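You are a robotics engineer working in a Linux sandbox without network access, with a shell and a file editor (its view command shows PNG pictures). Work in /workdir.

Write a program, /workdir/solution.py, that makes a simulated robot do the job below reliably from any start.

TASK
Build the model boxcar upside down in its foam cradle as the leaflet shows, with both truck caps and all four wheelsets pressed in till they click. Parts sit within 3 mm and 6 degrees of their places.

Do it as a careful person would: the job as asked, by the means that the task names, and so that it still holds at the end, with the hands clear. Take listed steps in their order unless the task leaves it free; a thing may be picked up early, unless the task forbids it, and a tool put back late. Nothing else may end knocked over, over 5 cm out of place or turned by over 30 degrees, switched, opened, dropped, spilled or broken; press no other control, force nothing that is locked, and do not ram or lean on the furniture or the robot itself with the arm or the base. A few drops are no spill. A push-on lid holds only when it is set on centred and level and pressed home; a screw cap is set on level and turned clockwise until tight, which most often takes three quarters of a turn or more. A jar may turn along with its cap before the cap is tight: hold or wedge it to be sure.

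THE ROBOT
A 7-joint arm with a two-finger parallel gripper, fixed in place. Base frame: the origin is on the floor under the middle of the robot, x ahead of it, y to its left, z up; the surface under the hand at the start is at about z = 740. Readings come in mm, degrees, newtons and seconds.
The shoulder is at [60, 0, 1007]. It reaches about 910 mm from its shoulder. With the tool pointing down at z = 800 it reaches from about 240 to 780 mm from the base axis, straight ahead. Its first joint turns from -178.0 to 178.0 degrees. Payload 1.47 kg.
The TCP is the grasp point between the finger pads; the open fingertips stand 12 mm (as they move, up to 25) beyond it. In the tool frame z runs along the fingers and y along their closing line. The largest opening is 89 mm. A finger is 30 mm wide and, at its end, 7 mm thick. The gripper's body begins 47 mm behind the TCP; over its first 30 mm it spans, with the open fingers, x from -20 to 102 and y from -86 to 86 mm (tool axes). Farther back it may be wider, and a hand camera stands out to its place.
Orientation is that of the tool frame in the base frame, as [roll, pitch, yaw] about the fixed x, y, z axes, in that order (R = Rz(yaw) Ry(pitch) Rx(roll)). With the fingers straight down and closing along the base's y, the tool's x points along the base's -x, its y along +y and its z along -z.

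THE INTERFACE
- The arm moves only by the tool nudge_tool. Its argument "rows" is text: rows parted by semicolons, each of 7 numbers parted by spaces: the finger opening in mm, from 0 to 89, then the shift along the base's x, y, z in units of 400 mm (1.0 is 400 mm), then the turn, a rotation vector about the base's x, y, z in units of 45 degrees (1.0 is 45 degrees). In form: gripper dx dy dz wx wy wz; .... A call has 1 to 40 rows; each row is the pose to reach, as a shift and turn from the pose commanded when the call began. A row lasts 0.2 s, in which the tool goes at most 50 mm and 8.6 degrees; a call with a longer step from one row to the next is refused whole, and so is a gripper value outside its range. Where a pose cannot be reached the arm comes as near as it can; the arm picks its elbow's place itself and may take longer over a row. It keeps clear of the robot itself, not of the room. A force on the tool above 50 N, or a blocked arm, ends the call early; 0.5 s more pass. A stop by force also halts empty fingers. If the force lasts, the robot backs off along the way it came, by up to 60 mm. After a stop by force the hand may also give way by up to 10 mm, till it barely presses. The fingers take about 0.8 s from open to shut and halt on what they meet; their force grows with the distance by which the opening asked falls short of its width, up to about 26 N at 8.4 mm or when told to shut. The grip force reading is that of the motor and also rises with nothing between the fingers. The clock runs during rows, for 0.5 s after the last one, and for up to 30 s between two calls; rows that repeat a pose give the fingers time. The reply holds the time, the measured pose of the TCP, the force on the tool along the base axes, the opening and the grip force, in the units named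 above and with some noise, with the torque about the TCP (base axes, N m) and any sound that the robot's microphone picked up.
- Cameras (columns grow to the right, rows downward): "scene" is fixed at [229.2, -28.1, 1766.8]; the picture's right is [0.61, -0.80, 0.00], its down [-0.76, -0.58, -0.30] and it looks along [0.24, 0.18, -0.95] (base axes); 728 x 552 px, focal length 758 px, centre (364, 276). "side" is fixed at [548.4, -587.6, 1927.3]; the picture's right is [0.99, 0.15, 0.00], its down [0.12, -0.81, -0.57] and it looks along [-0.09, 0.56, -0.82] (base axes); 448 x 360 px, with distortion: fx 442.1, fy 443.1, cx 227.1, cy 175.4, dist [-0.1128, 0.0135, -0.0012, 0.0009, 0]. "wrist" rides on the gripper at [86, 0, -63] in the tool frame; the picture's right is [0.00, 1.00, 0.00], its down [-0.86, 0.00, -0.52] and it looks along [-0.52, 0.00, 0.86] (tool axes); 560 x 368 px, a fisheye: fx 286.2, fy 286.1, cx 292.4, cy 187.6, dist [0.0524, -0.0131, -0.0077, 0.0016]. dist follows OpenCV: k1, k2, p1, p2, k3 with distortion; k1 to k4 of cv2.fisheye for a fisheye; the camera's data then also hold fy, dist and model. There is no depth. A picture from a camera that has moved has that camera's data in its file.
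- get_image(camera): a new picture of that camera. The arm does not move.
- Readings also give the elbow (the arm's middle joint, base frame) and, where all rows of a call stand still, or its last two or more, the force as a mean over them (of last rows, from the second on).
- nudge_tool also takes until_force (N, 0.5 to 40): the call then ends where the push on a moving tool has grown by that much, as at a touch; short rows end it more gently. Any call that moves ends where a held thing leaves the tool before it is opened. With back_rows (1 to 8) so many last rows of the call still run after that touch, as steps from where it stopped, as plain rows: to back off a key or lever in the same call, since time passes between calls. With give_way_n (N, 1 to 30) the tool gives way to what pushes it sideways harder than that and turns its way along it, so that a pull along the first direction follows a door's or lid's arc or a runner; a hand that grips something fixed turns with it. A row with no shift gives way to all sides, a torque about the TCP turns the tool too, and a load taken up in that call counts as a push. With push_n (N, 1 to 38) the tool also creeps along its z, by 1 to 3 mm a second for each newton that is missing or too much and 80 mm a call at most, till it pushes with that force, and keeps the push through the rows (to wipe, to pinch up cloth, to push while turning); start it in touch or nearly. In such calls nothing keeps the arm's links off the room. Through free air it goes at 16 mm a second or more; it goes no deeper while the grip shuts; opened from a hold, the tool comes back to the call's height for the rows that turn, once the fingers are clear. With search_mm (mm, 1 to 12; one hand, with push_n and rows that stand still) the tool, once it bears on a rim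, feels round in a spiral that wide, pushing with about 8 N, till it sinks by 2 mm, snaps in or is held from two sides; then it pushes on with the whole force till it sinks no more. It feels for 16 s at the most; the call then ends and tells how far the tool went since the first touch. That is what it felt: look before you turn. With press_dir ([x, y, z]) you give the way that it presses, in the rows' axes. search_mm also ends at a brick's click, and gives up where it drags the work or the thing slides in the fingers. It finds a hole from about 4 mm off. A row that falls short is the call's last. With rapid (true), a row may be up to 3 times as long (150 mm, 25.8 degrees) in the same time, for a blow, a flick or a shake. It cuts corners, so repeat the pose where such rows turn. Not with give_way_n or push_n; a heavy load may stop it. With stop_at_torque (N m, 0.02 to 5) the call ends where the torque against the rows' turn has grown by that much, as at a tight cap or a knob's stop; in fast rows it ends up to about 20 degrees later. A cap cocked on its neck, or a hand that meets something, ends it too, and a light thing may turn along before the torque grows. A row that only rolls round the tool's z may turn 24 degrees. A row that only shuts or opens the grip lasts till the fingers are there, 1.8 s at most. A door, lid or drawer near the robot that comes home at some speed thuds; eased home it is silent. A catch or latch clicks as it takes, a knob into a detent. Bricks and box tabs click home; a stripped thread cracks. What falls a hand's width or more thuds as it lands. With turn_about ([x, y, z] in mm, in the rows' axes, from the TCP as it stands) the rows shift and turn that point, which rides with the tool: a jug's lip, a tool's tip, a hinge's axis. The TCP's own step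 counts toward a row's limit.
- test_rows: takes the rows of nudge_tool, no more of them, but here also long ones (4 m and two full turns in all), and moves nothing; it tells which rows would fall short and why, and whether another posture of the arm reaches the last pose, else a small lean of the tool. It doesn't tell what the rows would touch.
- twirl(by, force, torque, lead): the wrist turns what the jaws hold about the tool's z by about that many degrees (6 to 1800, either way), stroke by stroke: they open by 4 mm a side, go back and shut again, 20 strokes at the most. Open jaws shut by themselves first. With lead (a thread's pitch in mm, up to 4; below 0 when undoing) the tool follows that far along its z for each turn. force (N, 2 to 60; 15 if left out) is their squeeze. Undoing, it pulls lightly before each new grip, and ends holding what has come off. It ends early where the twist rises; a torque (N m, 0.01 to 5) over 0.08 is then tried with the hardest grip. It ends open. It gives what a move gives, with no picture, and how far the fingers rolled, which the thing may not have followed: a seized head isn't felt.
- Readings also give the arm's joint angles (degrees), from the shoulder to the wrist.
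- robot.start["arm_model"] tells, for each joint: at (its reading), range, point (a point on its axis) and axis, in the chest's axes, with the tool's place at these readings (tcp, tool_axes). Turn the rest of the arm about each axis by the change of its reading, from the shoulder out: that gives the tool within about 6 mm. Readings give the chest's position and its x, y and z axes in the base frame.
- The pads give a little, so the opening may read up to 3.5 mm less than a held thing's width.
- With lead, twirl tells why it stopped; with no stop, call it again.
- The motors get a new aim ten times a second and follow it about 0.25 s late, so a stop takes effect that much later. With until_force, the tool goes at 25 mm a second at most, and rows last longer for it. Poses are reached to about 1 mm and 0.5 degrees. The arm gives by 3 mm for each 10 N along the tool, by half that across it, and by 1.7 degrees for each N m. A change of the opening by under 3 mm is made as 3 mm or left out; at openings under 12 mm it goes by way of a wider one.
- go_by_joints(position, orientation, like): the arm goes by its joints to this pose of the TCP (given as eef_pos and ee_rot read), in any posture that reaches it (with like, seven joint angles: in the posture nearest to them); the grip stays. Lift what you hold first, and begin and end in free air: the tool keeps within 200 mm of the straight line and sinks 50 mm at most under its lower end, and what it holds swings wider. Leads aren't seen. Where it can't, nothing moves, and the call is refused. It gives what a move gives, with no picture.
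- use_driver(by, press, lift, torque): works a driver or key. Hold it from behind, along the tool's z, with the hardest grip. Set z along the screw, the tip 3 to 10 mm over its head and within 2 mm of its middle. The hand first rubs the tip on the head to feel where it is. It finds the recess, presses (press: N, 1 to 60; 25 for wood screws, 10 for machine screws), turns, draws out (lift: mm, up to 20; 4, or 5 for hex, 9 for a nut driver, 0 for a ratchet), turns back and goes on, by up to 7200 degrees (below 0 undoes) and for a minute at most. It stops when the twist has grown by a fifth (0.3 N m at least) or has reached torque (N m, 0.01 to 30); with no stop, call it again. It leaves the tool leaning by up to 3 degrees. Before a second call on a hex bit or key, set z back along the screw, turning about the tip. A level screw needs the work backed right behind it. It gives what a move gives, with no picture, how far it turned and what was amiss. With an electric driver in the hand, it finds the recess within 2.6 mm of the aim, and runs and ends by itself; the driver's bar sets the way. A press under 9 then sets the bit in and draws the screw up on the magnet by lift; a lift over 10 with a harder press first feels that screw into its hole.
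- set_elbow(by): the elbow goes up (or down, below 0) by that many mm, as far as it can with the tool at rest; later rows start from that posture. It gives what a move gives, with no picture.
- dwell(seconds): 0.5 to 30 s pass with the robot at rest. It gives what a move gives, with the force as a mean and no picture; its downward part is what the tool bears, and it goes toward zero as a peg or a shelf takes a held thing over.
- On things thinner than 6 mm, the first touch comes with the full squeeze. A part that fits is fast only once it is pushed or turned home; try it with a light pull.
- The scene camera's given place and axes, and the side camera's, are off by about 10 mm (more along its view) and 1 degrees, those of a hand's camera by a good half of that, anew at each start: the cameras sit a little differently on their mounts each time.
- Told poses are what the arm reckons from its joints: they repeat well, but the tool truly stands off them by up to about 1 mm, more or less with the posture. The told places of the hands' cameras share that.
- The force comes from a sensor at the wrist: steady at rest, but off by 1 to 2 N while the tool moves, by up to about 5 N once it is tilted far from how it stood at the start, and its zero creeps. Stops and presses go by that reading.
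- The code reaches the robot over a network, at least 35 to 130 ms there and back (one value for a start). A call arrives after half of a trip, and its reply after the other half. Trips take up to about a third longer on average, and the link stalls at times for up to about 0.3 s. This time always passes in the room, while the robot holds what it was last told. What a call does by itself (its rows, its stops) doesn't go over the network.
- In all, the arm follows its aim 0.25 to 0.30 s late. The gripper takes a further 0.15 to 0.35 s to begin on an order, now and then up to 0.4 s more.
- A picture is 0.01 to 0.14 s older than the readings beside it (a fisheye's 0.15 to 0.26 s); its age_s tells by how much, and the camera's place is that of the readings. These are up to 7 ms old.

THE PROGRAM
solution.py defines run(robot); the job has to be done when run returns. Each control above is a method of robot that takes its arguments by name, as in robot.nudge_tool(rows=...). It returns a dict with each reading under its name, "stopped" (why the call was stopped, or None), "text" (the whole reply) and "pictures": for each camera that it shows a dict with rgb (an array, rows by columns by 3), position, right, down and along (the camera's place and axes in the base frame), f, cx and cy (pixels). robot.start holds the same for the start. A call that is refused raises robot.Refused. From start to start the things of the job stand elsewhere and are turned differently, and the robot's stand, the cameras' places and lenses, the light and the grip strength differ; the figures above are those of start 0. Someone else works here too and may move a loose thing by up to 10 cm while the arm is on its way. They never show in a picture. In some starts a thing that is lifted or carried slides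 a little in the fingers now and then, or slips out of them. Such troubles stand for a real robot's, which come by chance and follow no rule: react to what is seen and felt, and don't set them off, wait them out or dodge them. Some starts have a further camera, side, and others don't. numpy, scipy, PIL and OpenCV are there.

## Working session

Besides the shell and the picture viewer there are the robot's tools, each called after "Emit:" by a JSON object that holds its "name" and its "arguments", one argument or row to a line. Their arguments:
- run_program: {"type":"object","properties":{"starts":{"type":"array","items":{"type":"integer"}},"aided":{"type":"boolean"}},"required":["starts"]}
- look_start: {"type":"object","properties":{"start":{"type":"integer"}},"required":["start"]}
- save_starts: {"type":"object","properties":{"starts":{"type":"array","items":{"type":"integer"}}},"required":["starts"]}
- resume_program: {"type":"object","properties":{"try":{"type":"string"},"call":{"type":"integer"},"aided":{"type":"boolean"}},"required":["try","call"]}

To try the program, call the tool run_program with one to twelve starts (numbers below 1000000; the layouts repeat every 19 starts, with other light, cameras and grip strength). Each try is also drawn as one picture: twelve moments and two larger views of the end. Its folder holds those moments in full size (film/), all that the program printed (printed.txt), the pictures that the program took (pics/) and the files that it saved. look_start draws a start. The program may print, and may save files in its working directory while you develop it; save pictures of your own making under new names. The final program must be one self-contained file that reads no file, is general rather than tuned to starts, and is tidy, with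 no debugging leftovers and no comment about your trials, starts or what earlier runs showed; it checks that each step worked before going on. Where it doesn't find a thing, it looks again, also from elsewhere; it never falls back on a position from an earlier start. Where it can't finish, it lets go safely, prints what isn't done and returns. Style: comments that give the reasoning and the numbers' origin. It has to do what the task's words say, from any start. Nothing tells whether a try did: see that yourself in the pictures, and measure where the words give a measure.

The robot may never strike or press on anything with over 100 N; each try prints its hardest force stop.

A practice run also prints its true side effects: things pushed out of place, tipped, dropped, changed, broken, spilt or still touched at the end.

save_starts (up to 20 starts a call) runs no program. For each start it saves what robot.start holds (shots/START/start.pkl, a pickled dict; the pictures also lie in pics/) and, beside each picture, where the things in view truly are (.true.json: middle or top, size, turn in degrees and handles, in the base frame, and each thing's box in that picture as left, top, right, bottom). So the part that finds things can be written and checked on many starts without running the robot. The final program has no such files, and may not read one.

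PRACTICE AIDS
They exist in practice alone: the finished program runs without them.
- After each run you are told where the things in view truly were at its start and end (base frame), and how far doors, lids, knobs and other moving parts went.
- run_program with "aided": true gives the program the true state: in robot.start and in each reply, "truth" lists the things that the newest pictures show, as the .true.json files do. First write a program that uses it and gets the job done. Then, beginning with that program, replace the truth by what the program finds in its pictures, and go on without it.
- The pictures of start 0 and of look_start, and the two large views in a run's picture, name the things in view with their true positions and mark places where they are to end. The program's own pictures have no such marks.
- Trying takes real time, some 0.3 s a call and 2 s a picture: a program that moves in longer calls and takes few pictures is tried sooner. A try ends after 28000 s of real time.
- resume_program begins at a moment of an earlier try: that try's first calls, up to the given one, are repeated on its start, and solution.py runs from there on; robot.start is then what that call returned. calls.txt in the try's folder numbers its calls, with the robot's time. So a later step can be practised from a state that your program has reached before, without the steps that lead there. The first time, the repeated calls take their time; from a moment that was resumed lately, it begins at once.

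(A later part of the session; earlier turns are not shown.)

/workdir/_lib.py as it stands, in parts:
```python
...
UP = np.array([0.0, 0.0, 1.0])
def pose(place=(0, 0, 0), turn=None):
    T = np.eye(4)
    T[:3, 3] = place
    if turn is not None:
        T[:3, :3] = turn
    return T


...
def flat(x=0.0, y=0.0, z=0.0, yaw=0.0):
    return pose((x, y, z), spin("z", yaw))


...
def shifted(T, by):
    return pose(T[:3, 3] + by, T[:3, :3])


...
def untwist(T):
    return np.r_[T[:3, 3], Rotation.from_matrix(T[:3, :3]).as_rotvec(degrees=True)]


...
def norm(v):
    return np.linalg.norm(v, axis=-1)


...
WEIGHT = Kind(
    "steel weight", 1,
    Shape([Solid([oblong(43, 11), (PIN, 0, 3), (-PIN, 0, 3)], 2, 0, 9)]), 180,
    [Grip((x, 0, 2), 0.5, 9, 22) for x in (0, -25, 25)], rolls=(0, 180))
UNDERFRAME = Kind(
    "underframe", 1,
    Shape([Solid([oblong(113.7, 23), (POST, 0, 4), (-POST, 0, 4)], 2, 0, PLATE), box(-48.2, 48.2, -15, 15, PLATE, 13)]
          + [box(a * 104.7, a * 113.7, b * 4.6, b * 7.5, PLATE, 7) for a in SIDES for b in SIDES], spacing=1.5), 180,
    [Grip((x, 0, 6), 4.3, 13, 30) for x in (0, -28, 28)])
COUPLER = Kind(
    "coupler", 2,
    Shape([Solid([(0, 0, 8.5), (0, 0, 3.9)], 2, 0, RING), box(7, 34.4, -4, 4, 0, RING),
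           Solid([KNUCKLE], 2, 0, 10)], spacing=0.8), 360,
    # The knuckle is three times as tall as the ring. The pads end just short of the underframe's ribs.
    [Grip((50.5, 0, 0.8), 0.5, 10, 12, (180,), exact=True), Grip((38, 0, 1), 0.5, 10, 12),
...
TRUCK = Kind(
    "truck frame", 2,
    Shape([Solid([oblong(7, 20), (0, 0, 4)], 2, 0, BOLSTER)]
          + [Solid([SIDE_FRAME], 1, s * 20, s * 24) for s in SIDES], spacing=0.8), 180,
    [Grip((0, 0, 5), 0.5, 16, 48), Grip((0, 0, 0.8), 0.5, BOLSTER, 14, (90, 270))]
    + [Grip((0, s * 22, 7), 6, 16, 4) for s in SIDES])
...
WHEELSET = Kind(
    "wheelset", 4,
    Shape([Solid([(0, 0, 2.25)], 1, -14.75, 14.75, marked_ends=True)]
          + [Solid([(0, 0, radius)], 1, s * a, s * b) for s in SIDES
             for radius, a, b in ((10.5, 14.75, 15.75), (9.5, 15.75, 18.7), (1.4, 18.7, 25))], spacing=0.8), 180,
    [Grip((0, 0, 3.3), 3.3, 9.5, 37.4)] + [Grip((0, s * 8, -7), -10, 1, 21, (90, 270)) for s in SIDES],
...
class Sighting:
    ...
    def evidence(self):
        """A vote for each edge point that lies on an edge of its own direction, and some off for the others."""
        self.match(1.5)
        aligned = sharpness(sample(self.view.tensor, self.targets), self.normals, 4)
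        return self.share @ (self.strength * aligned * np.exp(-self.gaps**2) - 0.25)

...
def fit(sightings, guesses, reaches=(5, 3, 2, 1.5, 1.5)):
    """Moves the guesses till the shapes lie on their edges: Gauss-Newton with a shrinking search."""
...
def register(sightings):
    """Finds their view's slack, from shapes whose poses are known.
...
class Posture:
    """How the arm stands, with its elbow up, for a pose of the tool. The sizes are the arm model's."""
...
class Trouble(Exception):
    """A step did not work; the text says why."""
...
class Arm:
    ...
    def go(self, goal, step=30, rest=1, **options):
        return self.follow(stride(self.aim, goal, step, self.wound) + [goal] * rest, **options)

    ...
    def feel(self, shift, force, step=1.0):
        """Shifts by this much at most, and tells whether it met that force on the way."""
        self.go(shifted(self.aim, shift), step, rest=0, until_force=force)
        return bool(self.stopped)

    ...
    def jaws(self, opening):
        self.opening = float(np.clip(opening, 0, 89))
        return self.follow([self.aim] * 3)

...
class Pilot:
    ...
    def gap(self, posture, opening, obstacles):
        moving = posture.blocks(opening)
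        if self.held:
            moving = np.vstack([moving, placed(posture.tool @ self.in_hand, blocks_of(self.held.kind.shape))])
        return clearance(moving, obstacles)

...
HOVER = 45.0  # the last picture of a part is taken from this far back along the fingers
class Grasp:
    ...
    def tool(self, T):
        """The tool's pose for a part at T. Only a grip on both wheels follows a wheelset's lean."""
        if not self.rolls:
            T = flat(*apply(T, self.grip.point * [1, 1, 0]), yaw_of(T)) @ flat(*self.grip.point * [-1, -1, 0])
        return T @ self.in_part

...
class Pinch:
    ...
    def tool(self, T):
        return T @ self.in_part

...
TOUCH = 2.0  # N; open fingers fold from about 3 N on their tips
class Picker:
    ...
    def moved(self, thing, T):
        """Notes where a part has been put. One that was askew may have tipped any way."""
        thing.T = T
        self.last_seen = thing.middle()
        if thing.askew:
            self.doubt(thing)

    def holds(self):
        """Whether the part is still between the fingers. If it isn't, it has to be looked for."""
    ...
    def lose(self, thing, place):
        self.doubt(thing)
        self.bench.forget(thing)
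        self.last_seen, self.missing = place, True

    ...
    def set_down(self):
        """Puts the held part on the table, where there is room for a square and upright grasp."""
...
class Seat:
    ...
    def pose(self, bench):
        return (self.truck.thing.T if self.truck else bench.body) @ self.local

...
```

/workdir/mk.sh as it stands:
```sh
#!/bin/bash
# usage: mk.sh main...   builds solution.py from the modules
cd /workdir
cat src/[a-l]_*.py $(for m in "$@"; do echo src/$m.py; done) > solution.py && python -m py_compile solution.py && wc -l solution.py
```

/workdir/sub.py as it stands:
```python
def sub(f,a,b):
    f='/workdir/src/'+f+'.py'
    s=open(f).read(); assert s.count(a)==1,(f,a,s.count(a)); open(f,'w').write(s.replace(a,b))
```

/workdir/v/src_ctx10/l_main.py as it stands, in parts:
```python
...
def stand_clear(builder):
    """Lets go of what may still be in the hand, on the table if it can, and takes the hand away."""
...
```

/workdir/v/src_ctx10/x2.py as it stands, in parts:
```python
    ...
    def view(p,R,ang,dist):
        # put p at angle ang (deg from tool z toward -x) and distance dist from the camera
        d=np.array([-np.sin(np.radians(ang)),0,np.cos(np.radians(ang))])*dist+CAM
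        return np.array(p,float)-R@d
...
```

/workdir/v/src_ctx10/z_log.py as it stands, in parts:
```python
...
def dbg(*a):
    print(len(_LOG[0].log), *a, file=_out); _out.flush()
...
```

```bash
cd /workdir && python - <<'E'
from sub import sub
sub('d_fit','''    start = np.zeros(3)
    for _ in range(4):
        view.slack.T = pose(start)
        fit(sightings, [view.slack], (2, 1.5))
        results.append((sum(s.evidence() for s in sightings) - 5 * norm(view.slack.T[:3, 3]) ** 2, view.slack.T))
        start = shifts[scores.argmax()]
        scores[norm(shifts - start) < 0.8] = 0
    view.slack.T = max(results, key=lambda result: result[0])[1]
    return [(round(e), untwist(T)[:2]) for e, T in results]
''','''    start = np.zeros(3)
    for doubt in (0, 12, 12, 12):  # where little is in sight, a dozen votes may come by chance
        view.slack.T = pose(start)
        fit(sightings, [view.slack], (2, 1.5))
        results.append((sum(s.evidence() for s in sightings) - 5 * norm(view.slack.T[:3, 3]) ** 2 - doubt, view.slack.T))
        start = shifts[scores.argmax()]
        scores[norm(shifts - start) < 0.8] = 0
    view.slack.T = max(results, key=lambda result: result[0])[1]
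''')
sub('k_build','''            sighting.screens = [other for other in everything if other is not sighting]
''','''            sighting.screens = [other for other in everything if other is not sighting]
        firm = [body] + [parts[seat] for seat in parts if seat.kind in (UNDERFRAME, COUPLER)]
        register(firm)
''')
sub('k_build','''        fit(everything, [view.slack] + [sighting.guess for sighting in everything], (4, 3, 2, 1.5, 1.5))
''','''        others = [sighting for sighting in everything if sighting not in firm]
        if others:
            fit(others, [sighting.guess for sighting in others], (4, 3))
        fit(everything, [view.slack] + [sighting.guess for sighting in everything], (2, 1.5, 1.5))
''')
sub('k_build','''            if short > allowed and attempt and seat.kind not in (WHEELSET, COUPLER) and picker.holds():
''','''            # Feeling round for the hole would push a cap off the post's side, and swing the others in the jaws.
            if short > allowed and attempt and seat.kind in (WEIGHT, UNDERFRAME, TRUCK) and picker.holds():
''')
sub('g_pilot','''    def ways(self, start, goal):
        """Lists of corners, straight over or by way of the bench's front, the best first."""
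        def raised(T, height):
            return shifted(T, max(0.0, self.bench.level + height - T[2, 3]) * UP)

''','''    def raised(self, T, height):
        return shifted(T, max(0.0, self.bench.level + height - T[2, 3]) * UP)

    def ways(self, start, goal):
        """Lists of corners, straight over or by way of the bench's front, the best first."""
''')
sub('g_pilot','''        # With the TCP 72 mm up, the fingertips and a held part pass over all that lies on the table.
        for height in (72, 90, 110, 135, 170, 220):
            first, last = raised(start, height), raised(goal, height)
''','''        for height in self.HEIGHTS:
            first, last = self.raised(start, height), self.raised(goal, height)
''')
sub('g_pilot','''    """Takes the hand, and what it holds, from place to place without touching anything."""
''','''    """Takes the hand, and what it holds, from place to place without touching anything."""

    # With the TCP 72 mm up, the fingertips and a held part pass over all that lies on the table.
    HEIGHTS = (72, 90, 110, 135, 170, 220)
''')
sub('g_pilot','''        first, last = (self.gap(posture, opening, obstacles) for posture in (start, Posture(goal)))
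''','''        first, above, last = (self.gap(Posture(T), opening, obstacles)
                              for T in (arm.aim, self.raised(arm.aim, self.HEIGHTS[0]), goal))
''')
sub('g_pilot','''min(12.0, max(0.0, first) - 1, last - 1), 0''','''min(12.0, max(0.0, min(first, above)) - 1, last - 1), 0''')
sub('k_build','''        raise Trouble(f"there is no room to set the {thing.kind.name} down")
''','''        # There is no way to any such spot, so it goes down right here, to be taken some other way.
        arm.feel((self.bench.level - arm.tool[2, 3]) * UP, TOUCH, 3)
        dbg('put back', thing.kind.name)
        self.bench.balks.append(arm.tool)
        self.let_go()
        self.lose(thing, arm.tool[:3, 3])

    def let_go(self):
        self.pilot.held = None
        self.arm.jaws(self.grasp.span + 12)
        self.arm.go(self.arm.aim @ flat(z=-HOVER), 10)
''')
sub('k_build','''                pilot.held = None
                arm.jaws(self.grasp.span + 12)
                arm.go(arm.aim @ flat(z=-HOVER), 10)
                return self.moved(thing, there.T)
''','''                self.let_go()
                return self.moved(thing, there.T)
''')
sub('l_main','''    try:
        if builder.picker.holds():
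            builder.picker.set_down()
    except Trouble:
        arm.feel((bench.level - arm.tool[2, 3]) * UP, TOUCH, 4)
        pilot.held = None
        arm.jaws(arm.width + 12)
    if not''','''    if builder.picker.holds():
        builder.picker.set_down()
    if not''')
sub('k_build','''        if short < 2.5:
''','''        if short < max(2.5, grasp.depth / 2 if thing.kind is not WHEELSET else 0):
''') if False else None
E
cat src/l_main.py | head -30; python t_313.py 2>&1 | sed -n 27,36p; cat src/h_find.py
```

```text
# ---------------------------------------------------------------- the job

def stand_clear(builder):
    """Lets go of what may still be in the hand, on the table if it can, and takes the hand away."""
    arm, pilot, bench = builder.arm, builder.pilot, builder.bench
    if builder.picker.holds():
        builder.picker.set_down()
    if not pilot.look_at(bench.body[:3, 3], 280):
        arm.rise(40)


def run(robot):
    builder = None
    try:
        pilot, found = locate_body(Arm(robot))
        survey(pilot, found)
        builder = Builder(pilot)
        bench = pilot.bench; NOTE['body'] = bench.body; NOTE['mount'] = pilot.arm.mount.T; NOTE['told'] = pilot.arm.told_mount; NOTE['leaflet'] = bench.leaflet; snap(pilot); dbg('things', [(t.kind.name[:7], round(t.score, 2)) for t in bench.things]); HOOK(builder)
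        builder.build()
    except (Trouble, robot.Refused) as trouble:
        print(f"Stopped: {trouble}.")
    undone = builder.unfinished() if builder else [str(seat) for seat in leaflet_steps()]
    print("Not done: " + ", ".join(undone) + "." if undone else "The boxcar is built.")
    if builder:
        stand_clear(builder)
6 0.31160569190979004
first 4.360847544920489 True 89.15050756949043
[-325.03    2.64   28.23] 81 12.999996340293418 True
[-325.03  -57.36   28.23] 81 12.99999634029339 True
[-294.88   59.94   28.23] 108 5.409528731091115 True
[-325.03    2.64   28.23] 81 12.999996340293418 True
[-325.03  -57.36   28.23] 81 12.99999634029339 True
[-294.88   59.94   28.23] 108 5.409528731091115 True
[(0, np.float64(1.9)), (0, np.float64(11.6)), (0, np.float64(13.0))]
[(0, np.float64(-1.6)), (0, np.float64(8.1)), (0, np.float64(13.0))]
# ---------------------------------------------------------------- finding things

def ramp(values, low, high):
    return np.clip((values - low) / (high - low), 0, 1)


def grid_of(xs, ys):
    return np.dstack(np.broadcast_arrays(xs[None, :], ys[:, None], 0.0))


def plan_view(view, image, points):
    """A picture's values at a grid of points, and which of them the picture shows."""
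    local = apply(inv(view.camera()), points)
    uv = view.project(local).astype(np.float32)
    shown = view.framed(uv) & (unit(local)[..., 2] > 0.4)
    return cv2.remap(image, uv, None, cv2.INTER_LINEAR), shown


def redness(view):
    """0 on the table, the cradle and paper, 1 on the body's paint, whatever the colour cast."""
    r, g = view.rgb[..., 0] + 10, view.rgb[..., 1] + 10
    excess = (r - g) / (r + g)
    return ramp(excess - np.median(excess), 0.08, 0.25).astype(np.float32)


def red_oblong(views, height):
    """Where the views agree best on a red patch of the body's size at this height: (pose, score)."""
    xs, ys, step = np.arange(-300, 900, 4.0), np.arange(-900, 900, 4.0), 4.0
    points = grid_of(xs, ys) + height * UP
    red = sum(np.multiply(*plan_view(view, redness(view), points)) for view in views)
    around = grid_of(*[np.arange(-38, 39) * step] * 2)
    best = (None, -np.inf)
    for yaw in range(-90, 90, 5):
        x, y, _ = np.moveaxis(abs(around @ spin("z", yaw)), -1, 0)
        inside = (x < 114) & (y < 28)
        rim = (x < 134) & (y < 48) & ~inside
        scores = cv2.filter2D(red, -1, inside / inside.sum() - rim / rim.sum(), borderType=cv2.BORDER_CONSTANT)
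        if scores.max() > best[1]:
            best = (pose(points.reshape(-1, 3)[scores.argmax()], spin("z", yaw)), scores.max())
    return best


def body_in(view, near):
    """The body's pose as this one view has it, or None. It is first fitted to the red alone."""
    T, score = red_oblong([view], near[2, 3])
    if score < 0.4 or norm(T[:3, 3] - near[:3, 3]) > 90:
        return None
    T = T @ flat(yaw=180 * round(wrap(yaw_of(near) - yaw_of(T)) / 180))
    guess = Guess(T, [30, 30, 12, 0.6, 0.6, 10])
    in_red = copy.copy(view)
    in_red.tones = 60 * redness(view)[..., None]
    fit([Sighting(in_red, BODY, guess)], [guess], (24, 16, 10, 6, 4))
    sighting = Sighting(view, BODY, guess)
    fit([sighting], [guess], (3, 2, 1.5))
    return guess.T if sighting.agreement() > 0.5 else None


def calibrate(found, mount, near):
    """Fits the camera's mount and the body's pose, at its height, to (view, body in the camera's frame)s."""
    body = Guess(near, [30, 30, 0.001, 0.001, 0.001, 10])
    for view, seen in found:
        # Each view starts where it matches. Its slack is then drawn in to what the arm may be off by.
        view.slack = Guess(np.eye(4), [0.4, 0.4, 0.4, 0.05, 0.05, 0.05])
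        view.slack.T = inv(view.tool) @ body.T @ inv(seen) @ inv(mount.T)
    sightings = [Sighting(view, BODY, body) for view, _ in found]
    fit(sightings, [body, mount] + [view.slack for view, _ in found], (2, 2, 2, 1.5, 1.5))
    return body.T, min(s.agreement() for s in sightings)


def hidden(points, eye, blocks):
    """Which points have one of the blocks between themselves and the eye."""
    result = np.zeros(points.shape[:-1], bool)
    for middle, *halves in blocks:
        to_block = np.linalg.inv(halves).astype(np.float32)
        start = (eye - middle).astype(np.float32) @ to_block
        run = (points - eye).astype(np.float32) @ to_block + 1e-9
        t0, t1 = (-1 - start) / run, (1 - start) / run
        result |= np.maximum(np.minimum(t0, t1).max(-1), 0) < np.minimum(np.maximum(t0, t1).min(-1), 1)
    return result


def fingers_in(view):
    return placed(view.tool, [bounds(s) for s in finger_screen(round(view.opening)).blanks])


def line_score(view, points, along):
    """How well each point lies on an edge of the picture that runs in its direction: 0 to 1."""
    tensor, shown = plan_view(view, view.tensor, points)
    normals = unit(view.pixels(points + along) - view.pixels(points))[..., ::-1] * [1, -1]
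    return shown * sharpness(tensor, normals, 2) ** 6


SWELL = np.array([[1.0], [1.015], [1.07], [1.05]])  # takes in the cradle's dark rim


def find_leaflet(views, bench):
    """The leaflet's foot, and whether it has no rival. At each of its lower corners three straight edges meet."""
    corners, merits, cradle = [], [], placed(bench.frame, CRADLE * SWELL)
    for side in SIDES:
        spots = grid_of(side * np.arange(60, 360, 2.0), np.arange(42, 130, 2.0)).reshape(-1, 3)
        scores = 1.0
        for way, length in (((-side, 0, 0), 70), ((0, 1, 0), 110), (LEAFLET_LEAN[:3, 2], 150)):
            points = apply(bench.frame, spots[:, None] + np.outer(np.linspace(4, length, 16), way))
            scores *= 0.1 + sum(line_score(view, points, bench.frame[:3, :3] @ way)
                                * ~hidden(points + UP, view.camera()[:3, 3], cradle) for view in views).mean(1)
        best = np.argsort(scores)[-500:]
        corners.append(spots[best])
        merits.append(scores[best])
    spans = corners[1][None] - corners[0][:, None]
    pairs = np.outer(*merits) * (abs(norm(spans) - LEAFLET_WIDTH) < 3)
    left, right = np.unravel_index(pairs.argmax(), pairs.shape)
    rival = pairs[norm(corners[0] - corners[0][left]) > 15].max()
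    middle, (x, y, _) = (corners[0][left] + corners[1][right]) / 2, spans[left, right]
    return bench.frame @ flat(*middle, np.degrees(np.arctan2(y, x))), pairs.max() > 2 * rival


class Plan:
    """A picture laid flat on the table, as maps of how it differs from the bare table's colour."""

    STEP, HEIGHT = 1.5, 6.0

    def __init__(self, view, bench):
        self.view, self.yaw, eye = view, yaw_of(bench.frame), view.camera()[:3, 3]
        x, y, z = apply(inv(bench.frame), eye)
        xs, ys = (np.arange(max(low - 12, at - 1.3 * z), min(high + 12, at + 1.3 * z), self.STEP)
                  for at, low, high in zip((x, y), TABLE_LOW, TABLE_HIGH))
        self.points = apply(bench.frame, grid_of(xs, ys) + self.HEIGHT * UP)
        logs, shown = plan_view(view, np.log(cv2.GaussianBlur(view.rgb, (0, 0), 0.7) + 6), self.points)
        shown &= unit(eye - self.points)[..., 2] > 0.6
        shown[shown] = ~hidden(self.points[shown], eye, fingers_in(view))
        self.framed = shown.copy()
        fixed = np.vstack([placed(bench.frame, np.vstack([CRADLE * SWELL, FURNITURE])), bench.leaflet_blocks()])
        shown[shown] = ~hidden(self.points[shown], eye, fixed)
        self.shown, self.open = shown, shown.copy()
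        # The table's edge and the cradle's rim are dark lines like an axle, so no part is sought on them.
        self.inner = bench.over_table(self.points, 6) & (abs(apply(inv(bench.frame), self.points)[..., :2]) > (132, 47)).any(-1)
        r, g, b = np.moveaxis(logs, -1, 0)
        tints = np.dstack([g, r - g, b - (r + g) / 2])
        # The table's own colour: first its median, then a local mean over what is near that median.
        table = shown & bench.over_table(self.points, 3)
        usual = np.median(tints[table], axis=0) if table.any() else np.zeros(3)
        bare = (table & (abs(tints - usual) < (0.8, 0.05, 0.06)).all(-1)).astype(np.float32)[..., None]
        sums = cv2.GaussianBlur(np.dstack([tints * bare, bare]), (0, 0), 8)
        self.tints = tints - (sums[..., :3] + 0.01 * usual) / (sums[..., 3:] + 0.01)
        light, red, blue = np.moveaxis(self.tints, -1, 0)
        grey, dark = ramp(blue, 0.05, 0.12), ramp(-light, 0.2, 0.7)
        self.maps = {UNDERFRAME: grey * dark, TRUCK: grey * ramp(-light, 0.1, 0.4),
                     WEIGHT: ramp(blue, 0.03, 0.09) * ramp(light, -0.9, -0.5), CAP: ramp(blue, 0.02, 0.08) * ramp(light, -0.25, 0.05),
                     COUPLER: ramp(red, 0.17, 0.3) * ramp(-light, 0.1, 0.3), WHEELSET: dark * ramp(-red, -0.25, -0.15),
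                     HOLDER: ramp(-blue, 0.08, 0.15) * ramp(light, -0.6, -0.3)}

    def shows(self, points, steepness):
        """Which spots of the table are in the picture, seen from at least so steeply above (a sine)."""
        corner = self.points[0, 0]
        j, i, _ = np.moveaxis(np.round((points - corner) @ spin("z", self.yaw) / self.STEP).astype(int), -1, 0)
        inside = (i >= 0) & (i < self.shown.shape[0]) & (j >= 0) & (j < self.shown.shape[1])
        steep = unit(self.view.camera()[:3, 3] - points)[..., 2] > steepness
        return inside & steep & self.shown[i * inside, j * inside]

    def worth(self, thing):
        """How far this picture is to be trusted on a thing: all of it in view, from above and near."""
        ray = self.view.camera()[:3, 3] - thing.middle()
        whole = self.shows(apply(thing.T, thing.kind.shape.corners), 0).mean()
        return whole * unit(ray)[2] ** 0.5 * (200 / max(norm(ray), 200)) ** 0.3

    def strike_out(self, thing):
        """Takes a thing that has been recognised out of the maps."""
        blocks, eye = thing.blocks(), self.view.camera()[:3, 3]
        blocks[:, 1:] += 2 * unit(blocks[:, 1:])
        near = norm(self.points - thing.middle()) < norm(thing.kind.high - thing.kind.low)
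        self.open[near] &= ~hidden(2 * self.points[near] - eye, eye, blocks)  # sight lines run on to the table

    def seeds(self, kind):
        """Poses where the kind's outline from above matches its map best, with scores up to 1."""
        values = (self.maps[kind] * self.open).astype(np.float32)
        yaws = np.arange(0, kind.period or 1, 4 if kind in (UNDERFRAME, HOLDER) else 10)
        scores = np.array([cv2.filter2D(values, -1, stencil(kind, yaw), borderType=cv2.BORDER_CONSTANT)
                           for yaw in yaws])
        best = scores.max(0) * self.inner
        for _ in range(2 * kind.count + 2):
            at = np.unravel_index(best.argmax(), best.shape)
            if best[at] < 0.25:
                return
            yaw = self.yaw + yaws[scores[:, at[0], at[1]].argmax()]
            yield flat(*self.points[at] - self.HEIGHT * UP, yaw) @ flat(-kind.middle[0], 0, -kind.low[2]), best[at]
            best[norm(self.points - self.points[at]) < 14] = 0


@functools.lru_cache(None)
def stencil(kind, yaw):
    """Weights that add up what lies within a part's outline from above and take off its rim."""
    reach = int(norm((kind.high - kind.middle)[:2]) / Plan.STEP) + 5
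    points = grid_of(*[np.arange(-reach, reach + 1) * Plan.STEP] * 2) @ spin("z", yaw) + kind.middle - 50 * UP
    # A wheelset's bright wheels may be of any shade, so only its axle counts.
    solids = kind.shape.solids
    inside, whole = (np.any([s.hides(points.reshape(-1, 3), 1e5 * UP) for s in some], axis=0).reshape(points.shape[:2])
                     for some in (solids[:1] if kind is WHEELSET else solids, solids))
    near, far = (cv2.dilate(mask.astype(np.uint8), cv2.getStructuringElement(cv2.MORPH_ELLIPSE, (n, n))) > 0
                 for mask, n in ((whole, 3), (inside, 9)))
    rim = far & ~near
    return (inside / inside.sum() - rim / rim.sum()).astype(np.float32)


@functools.lru_cache(None)
def moves_within(x, y, turn):
    return [flat(dx, dy, 0, yaw) for dx in np.arange(-x, x + 1) for dy in np.arange(-y, y + 1)
            for yaw in np.unique(np.linspace(-turn, turn, 5))]


def settle(view, kind, T, level):
    """Fits a part that lies on the table, from about this pose: (pose, agreement of its outline)."""
    # A wheelset may lie with one wheel up on its wooden holder.
    spread = [4, 4, 1.5, 5, 0.01, 10] if kind is WHEELSET else [4, 4, 0.3, 0.01, 0.01, 10]
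    sighting, size = Sighting(view, kind.shape, Guess(T, spread)), kind.high - kind.low
    sighting.hunt(moves_within(max(7, size[0] // 14), 6, min(kind.period, 360 / norm(size) * 1.2)))
    # One picture tells the distance only roughly, but the part can't be lower than the table lets it.
    T = sighting.guess.T
    ray = (view.camera() - T)[:3, 3]
    return shifted(T, ray / ray[2] * max(0.0, level - kind.low[2] - T[2, 3])), sighting.agreement()


def fit_in_hand(view, kind, planned):
    """The sighting of a held part. The pads set its middle, roll and heading; along them it may have slid."""
    small, reach = kind in (CAP, WHEELSET), max(8, kind.high[0] // 4)
    guess = Guess(planned, [4, 0.4, 0.3 if small else 1, 0.3, 0.3 if small else 1, 2 if kind is COUPLER else 0.3])
    sighting = Sighting(view, kind.shape, guess, held=True)
    sighting.hunt([flat(x, 0, -z) for x in np.arange(-reach, reach + 0.1, 0.5) for z in range(0, 1 if small else 9, 2)], 4)
    # The picture doesn't tell how far away a small part is. A grasp is right to within 2 mm along
    # the pads, so a part that seems further off than that has slid up or down instead.
    along = (inv(planned) @ guess.T)[0, 3]
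    if small and abs(along) > 2.5:
        eye = apply(inv(guess.T), view.mount.T[:3, 3])
        guess.T = guess.prior = guess.T @ pose(eye * -along / eye[0])
    return sighting


def spot(plan, bench):
    """The loose things that one picture shows."""
    view, things = plan.view, []
    for kind in KINDS:
        for T, match in plan.seeds(kind):
            # A coupler's two ends look much alike from afar.
            ends = [T, T @ flat(2 * kind.middle[0], yaw=180)] if kind is COUPLER else [T]
            T, agreement = max((settle(view, kind, end, bench.level) for end in ends), key=lambda result: result[1])
            thing = Thing(kind, T, agreement * min(1.0, match / 0.6))
            if thing.score > 0.45 and bench.over_table(thing.middle(), -5):
                sure = thing.score > 0.65
                thing.score *= plan.worth(thing)
                if sure and kind is not HOLDER:
                    plan.strike_out(thing)
                if thing.score > 0.25:
                    things.append(thing)
    return things


def notice(view, bench):
    """Brings what is known of the loose things up to date with a picture."""
    plan = Plan(view, bench)
    new = spot(plan, bench)
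    bench.unseen[plan.shows(bench.cells, 0.75)] = 0
    old = [t for t in bench.things if not (t.fitted or t.askew)]
    for thing in old[:]:
        twins = [t for t in new if t.kind is thing.kind and norm(t.middle() - thing.middle()) < 12]
        twin = max(twins, key=lambda t: t.score, default=None)
        if twin:
            new.remove(twin)
            if twin.score > 0.8 * thing.score:
                thing.T, thing.score = twin.T, twin.score
        elif plan.shows(apply(thing.T, thing.kind.shape.corners), 0.75).all():
            if settle(view, thing.kind, thing.T, bench.level)[1] < 0.6 or thing.score < 0.5:
                old.remove(thing)
    kept = [t for t in bench.things if t.askew]
    for thing in sorted(old + new, key=lambda t: (-t.score * t.kind.bulk() ** 0.15)):
        if not any(thing.overlaps(other) for other in kept):
            kept.append(thing)
    bench.things = [t for t in bench.things if t.fitted] + kept
    return plan
```

```bash
cd /workdir && python - <<'E'
from sub import sub
sub('l_main','''    if builder:
        stand_clear(builder)
''','''    if builder:
        try:
            stand_clear(builder)
        except (Trouble, robot.Refused) as trouble:
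            print(f"The hand could not be taken away: {trouble}.")
''')
E
./mk.sh y0 z_log
```

```text
2500 solution.py
```

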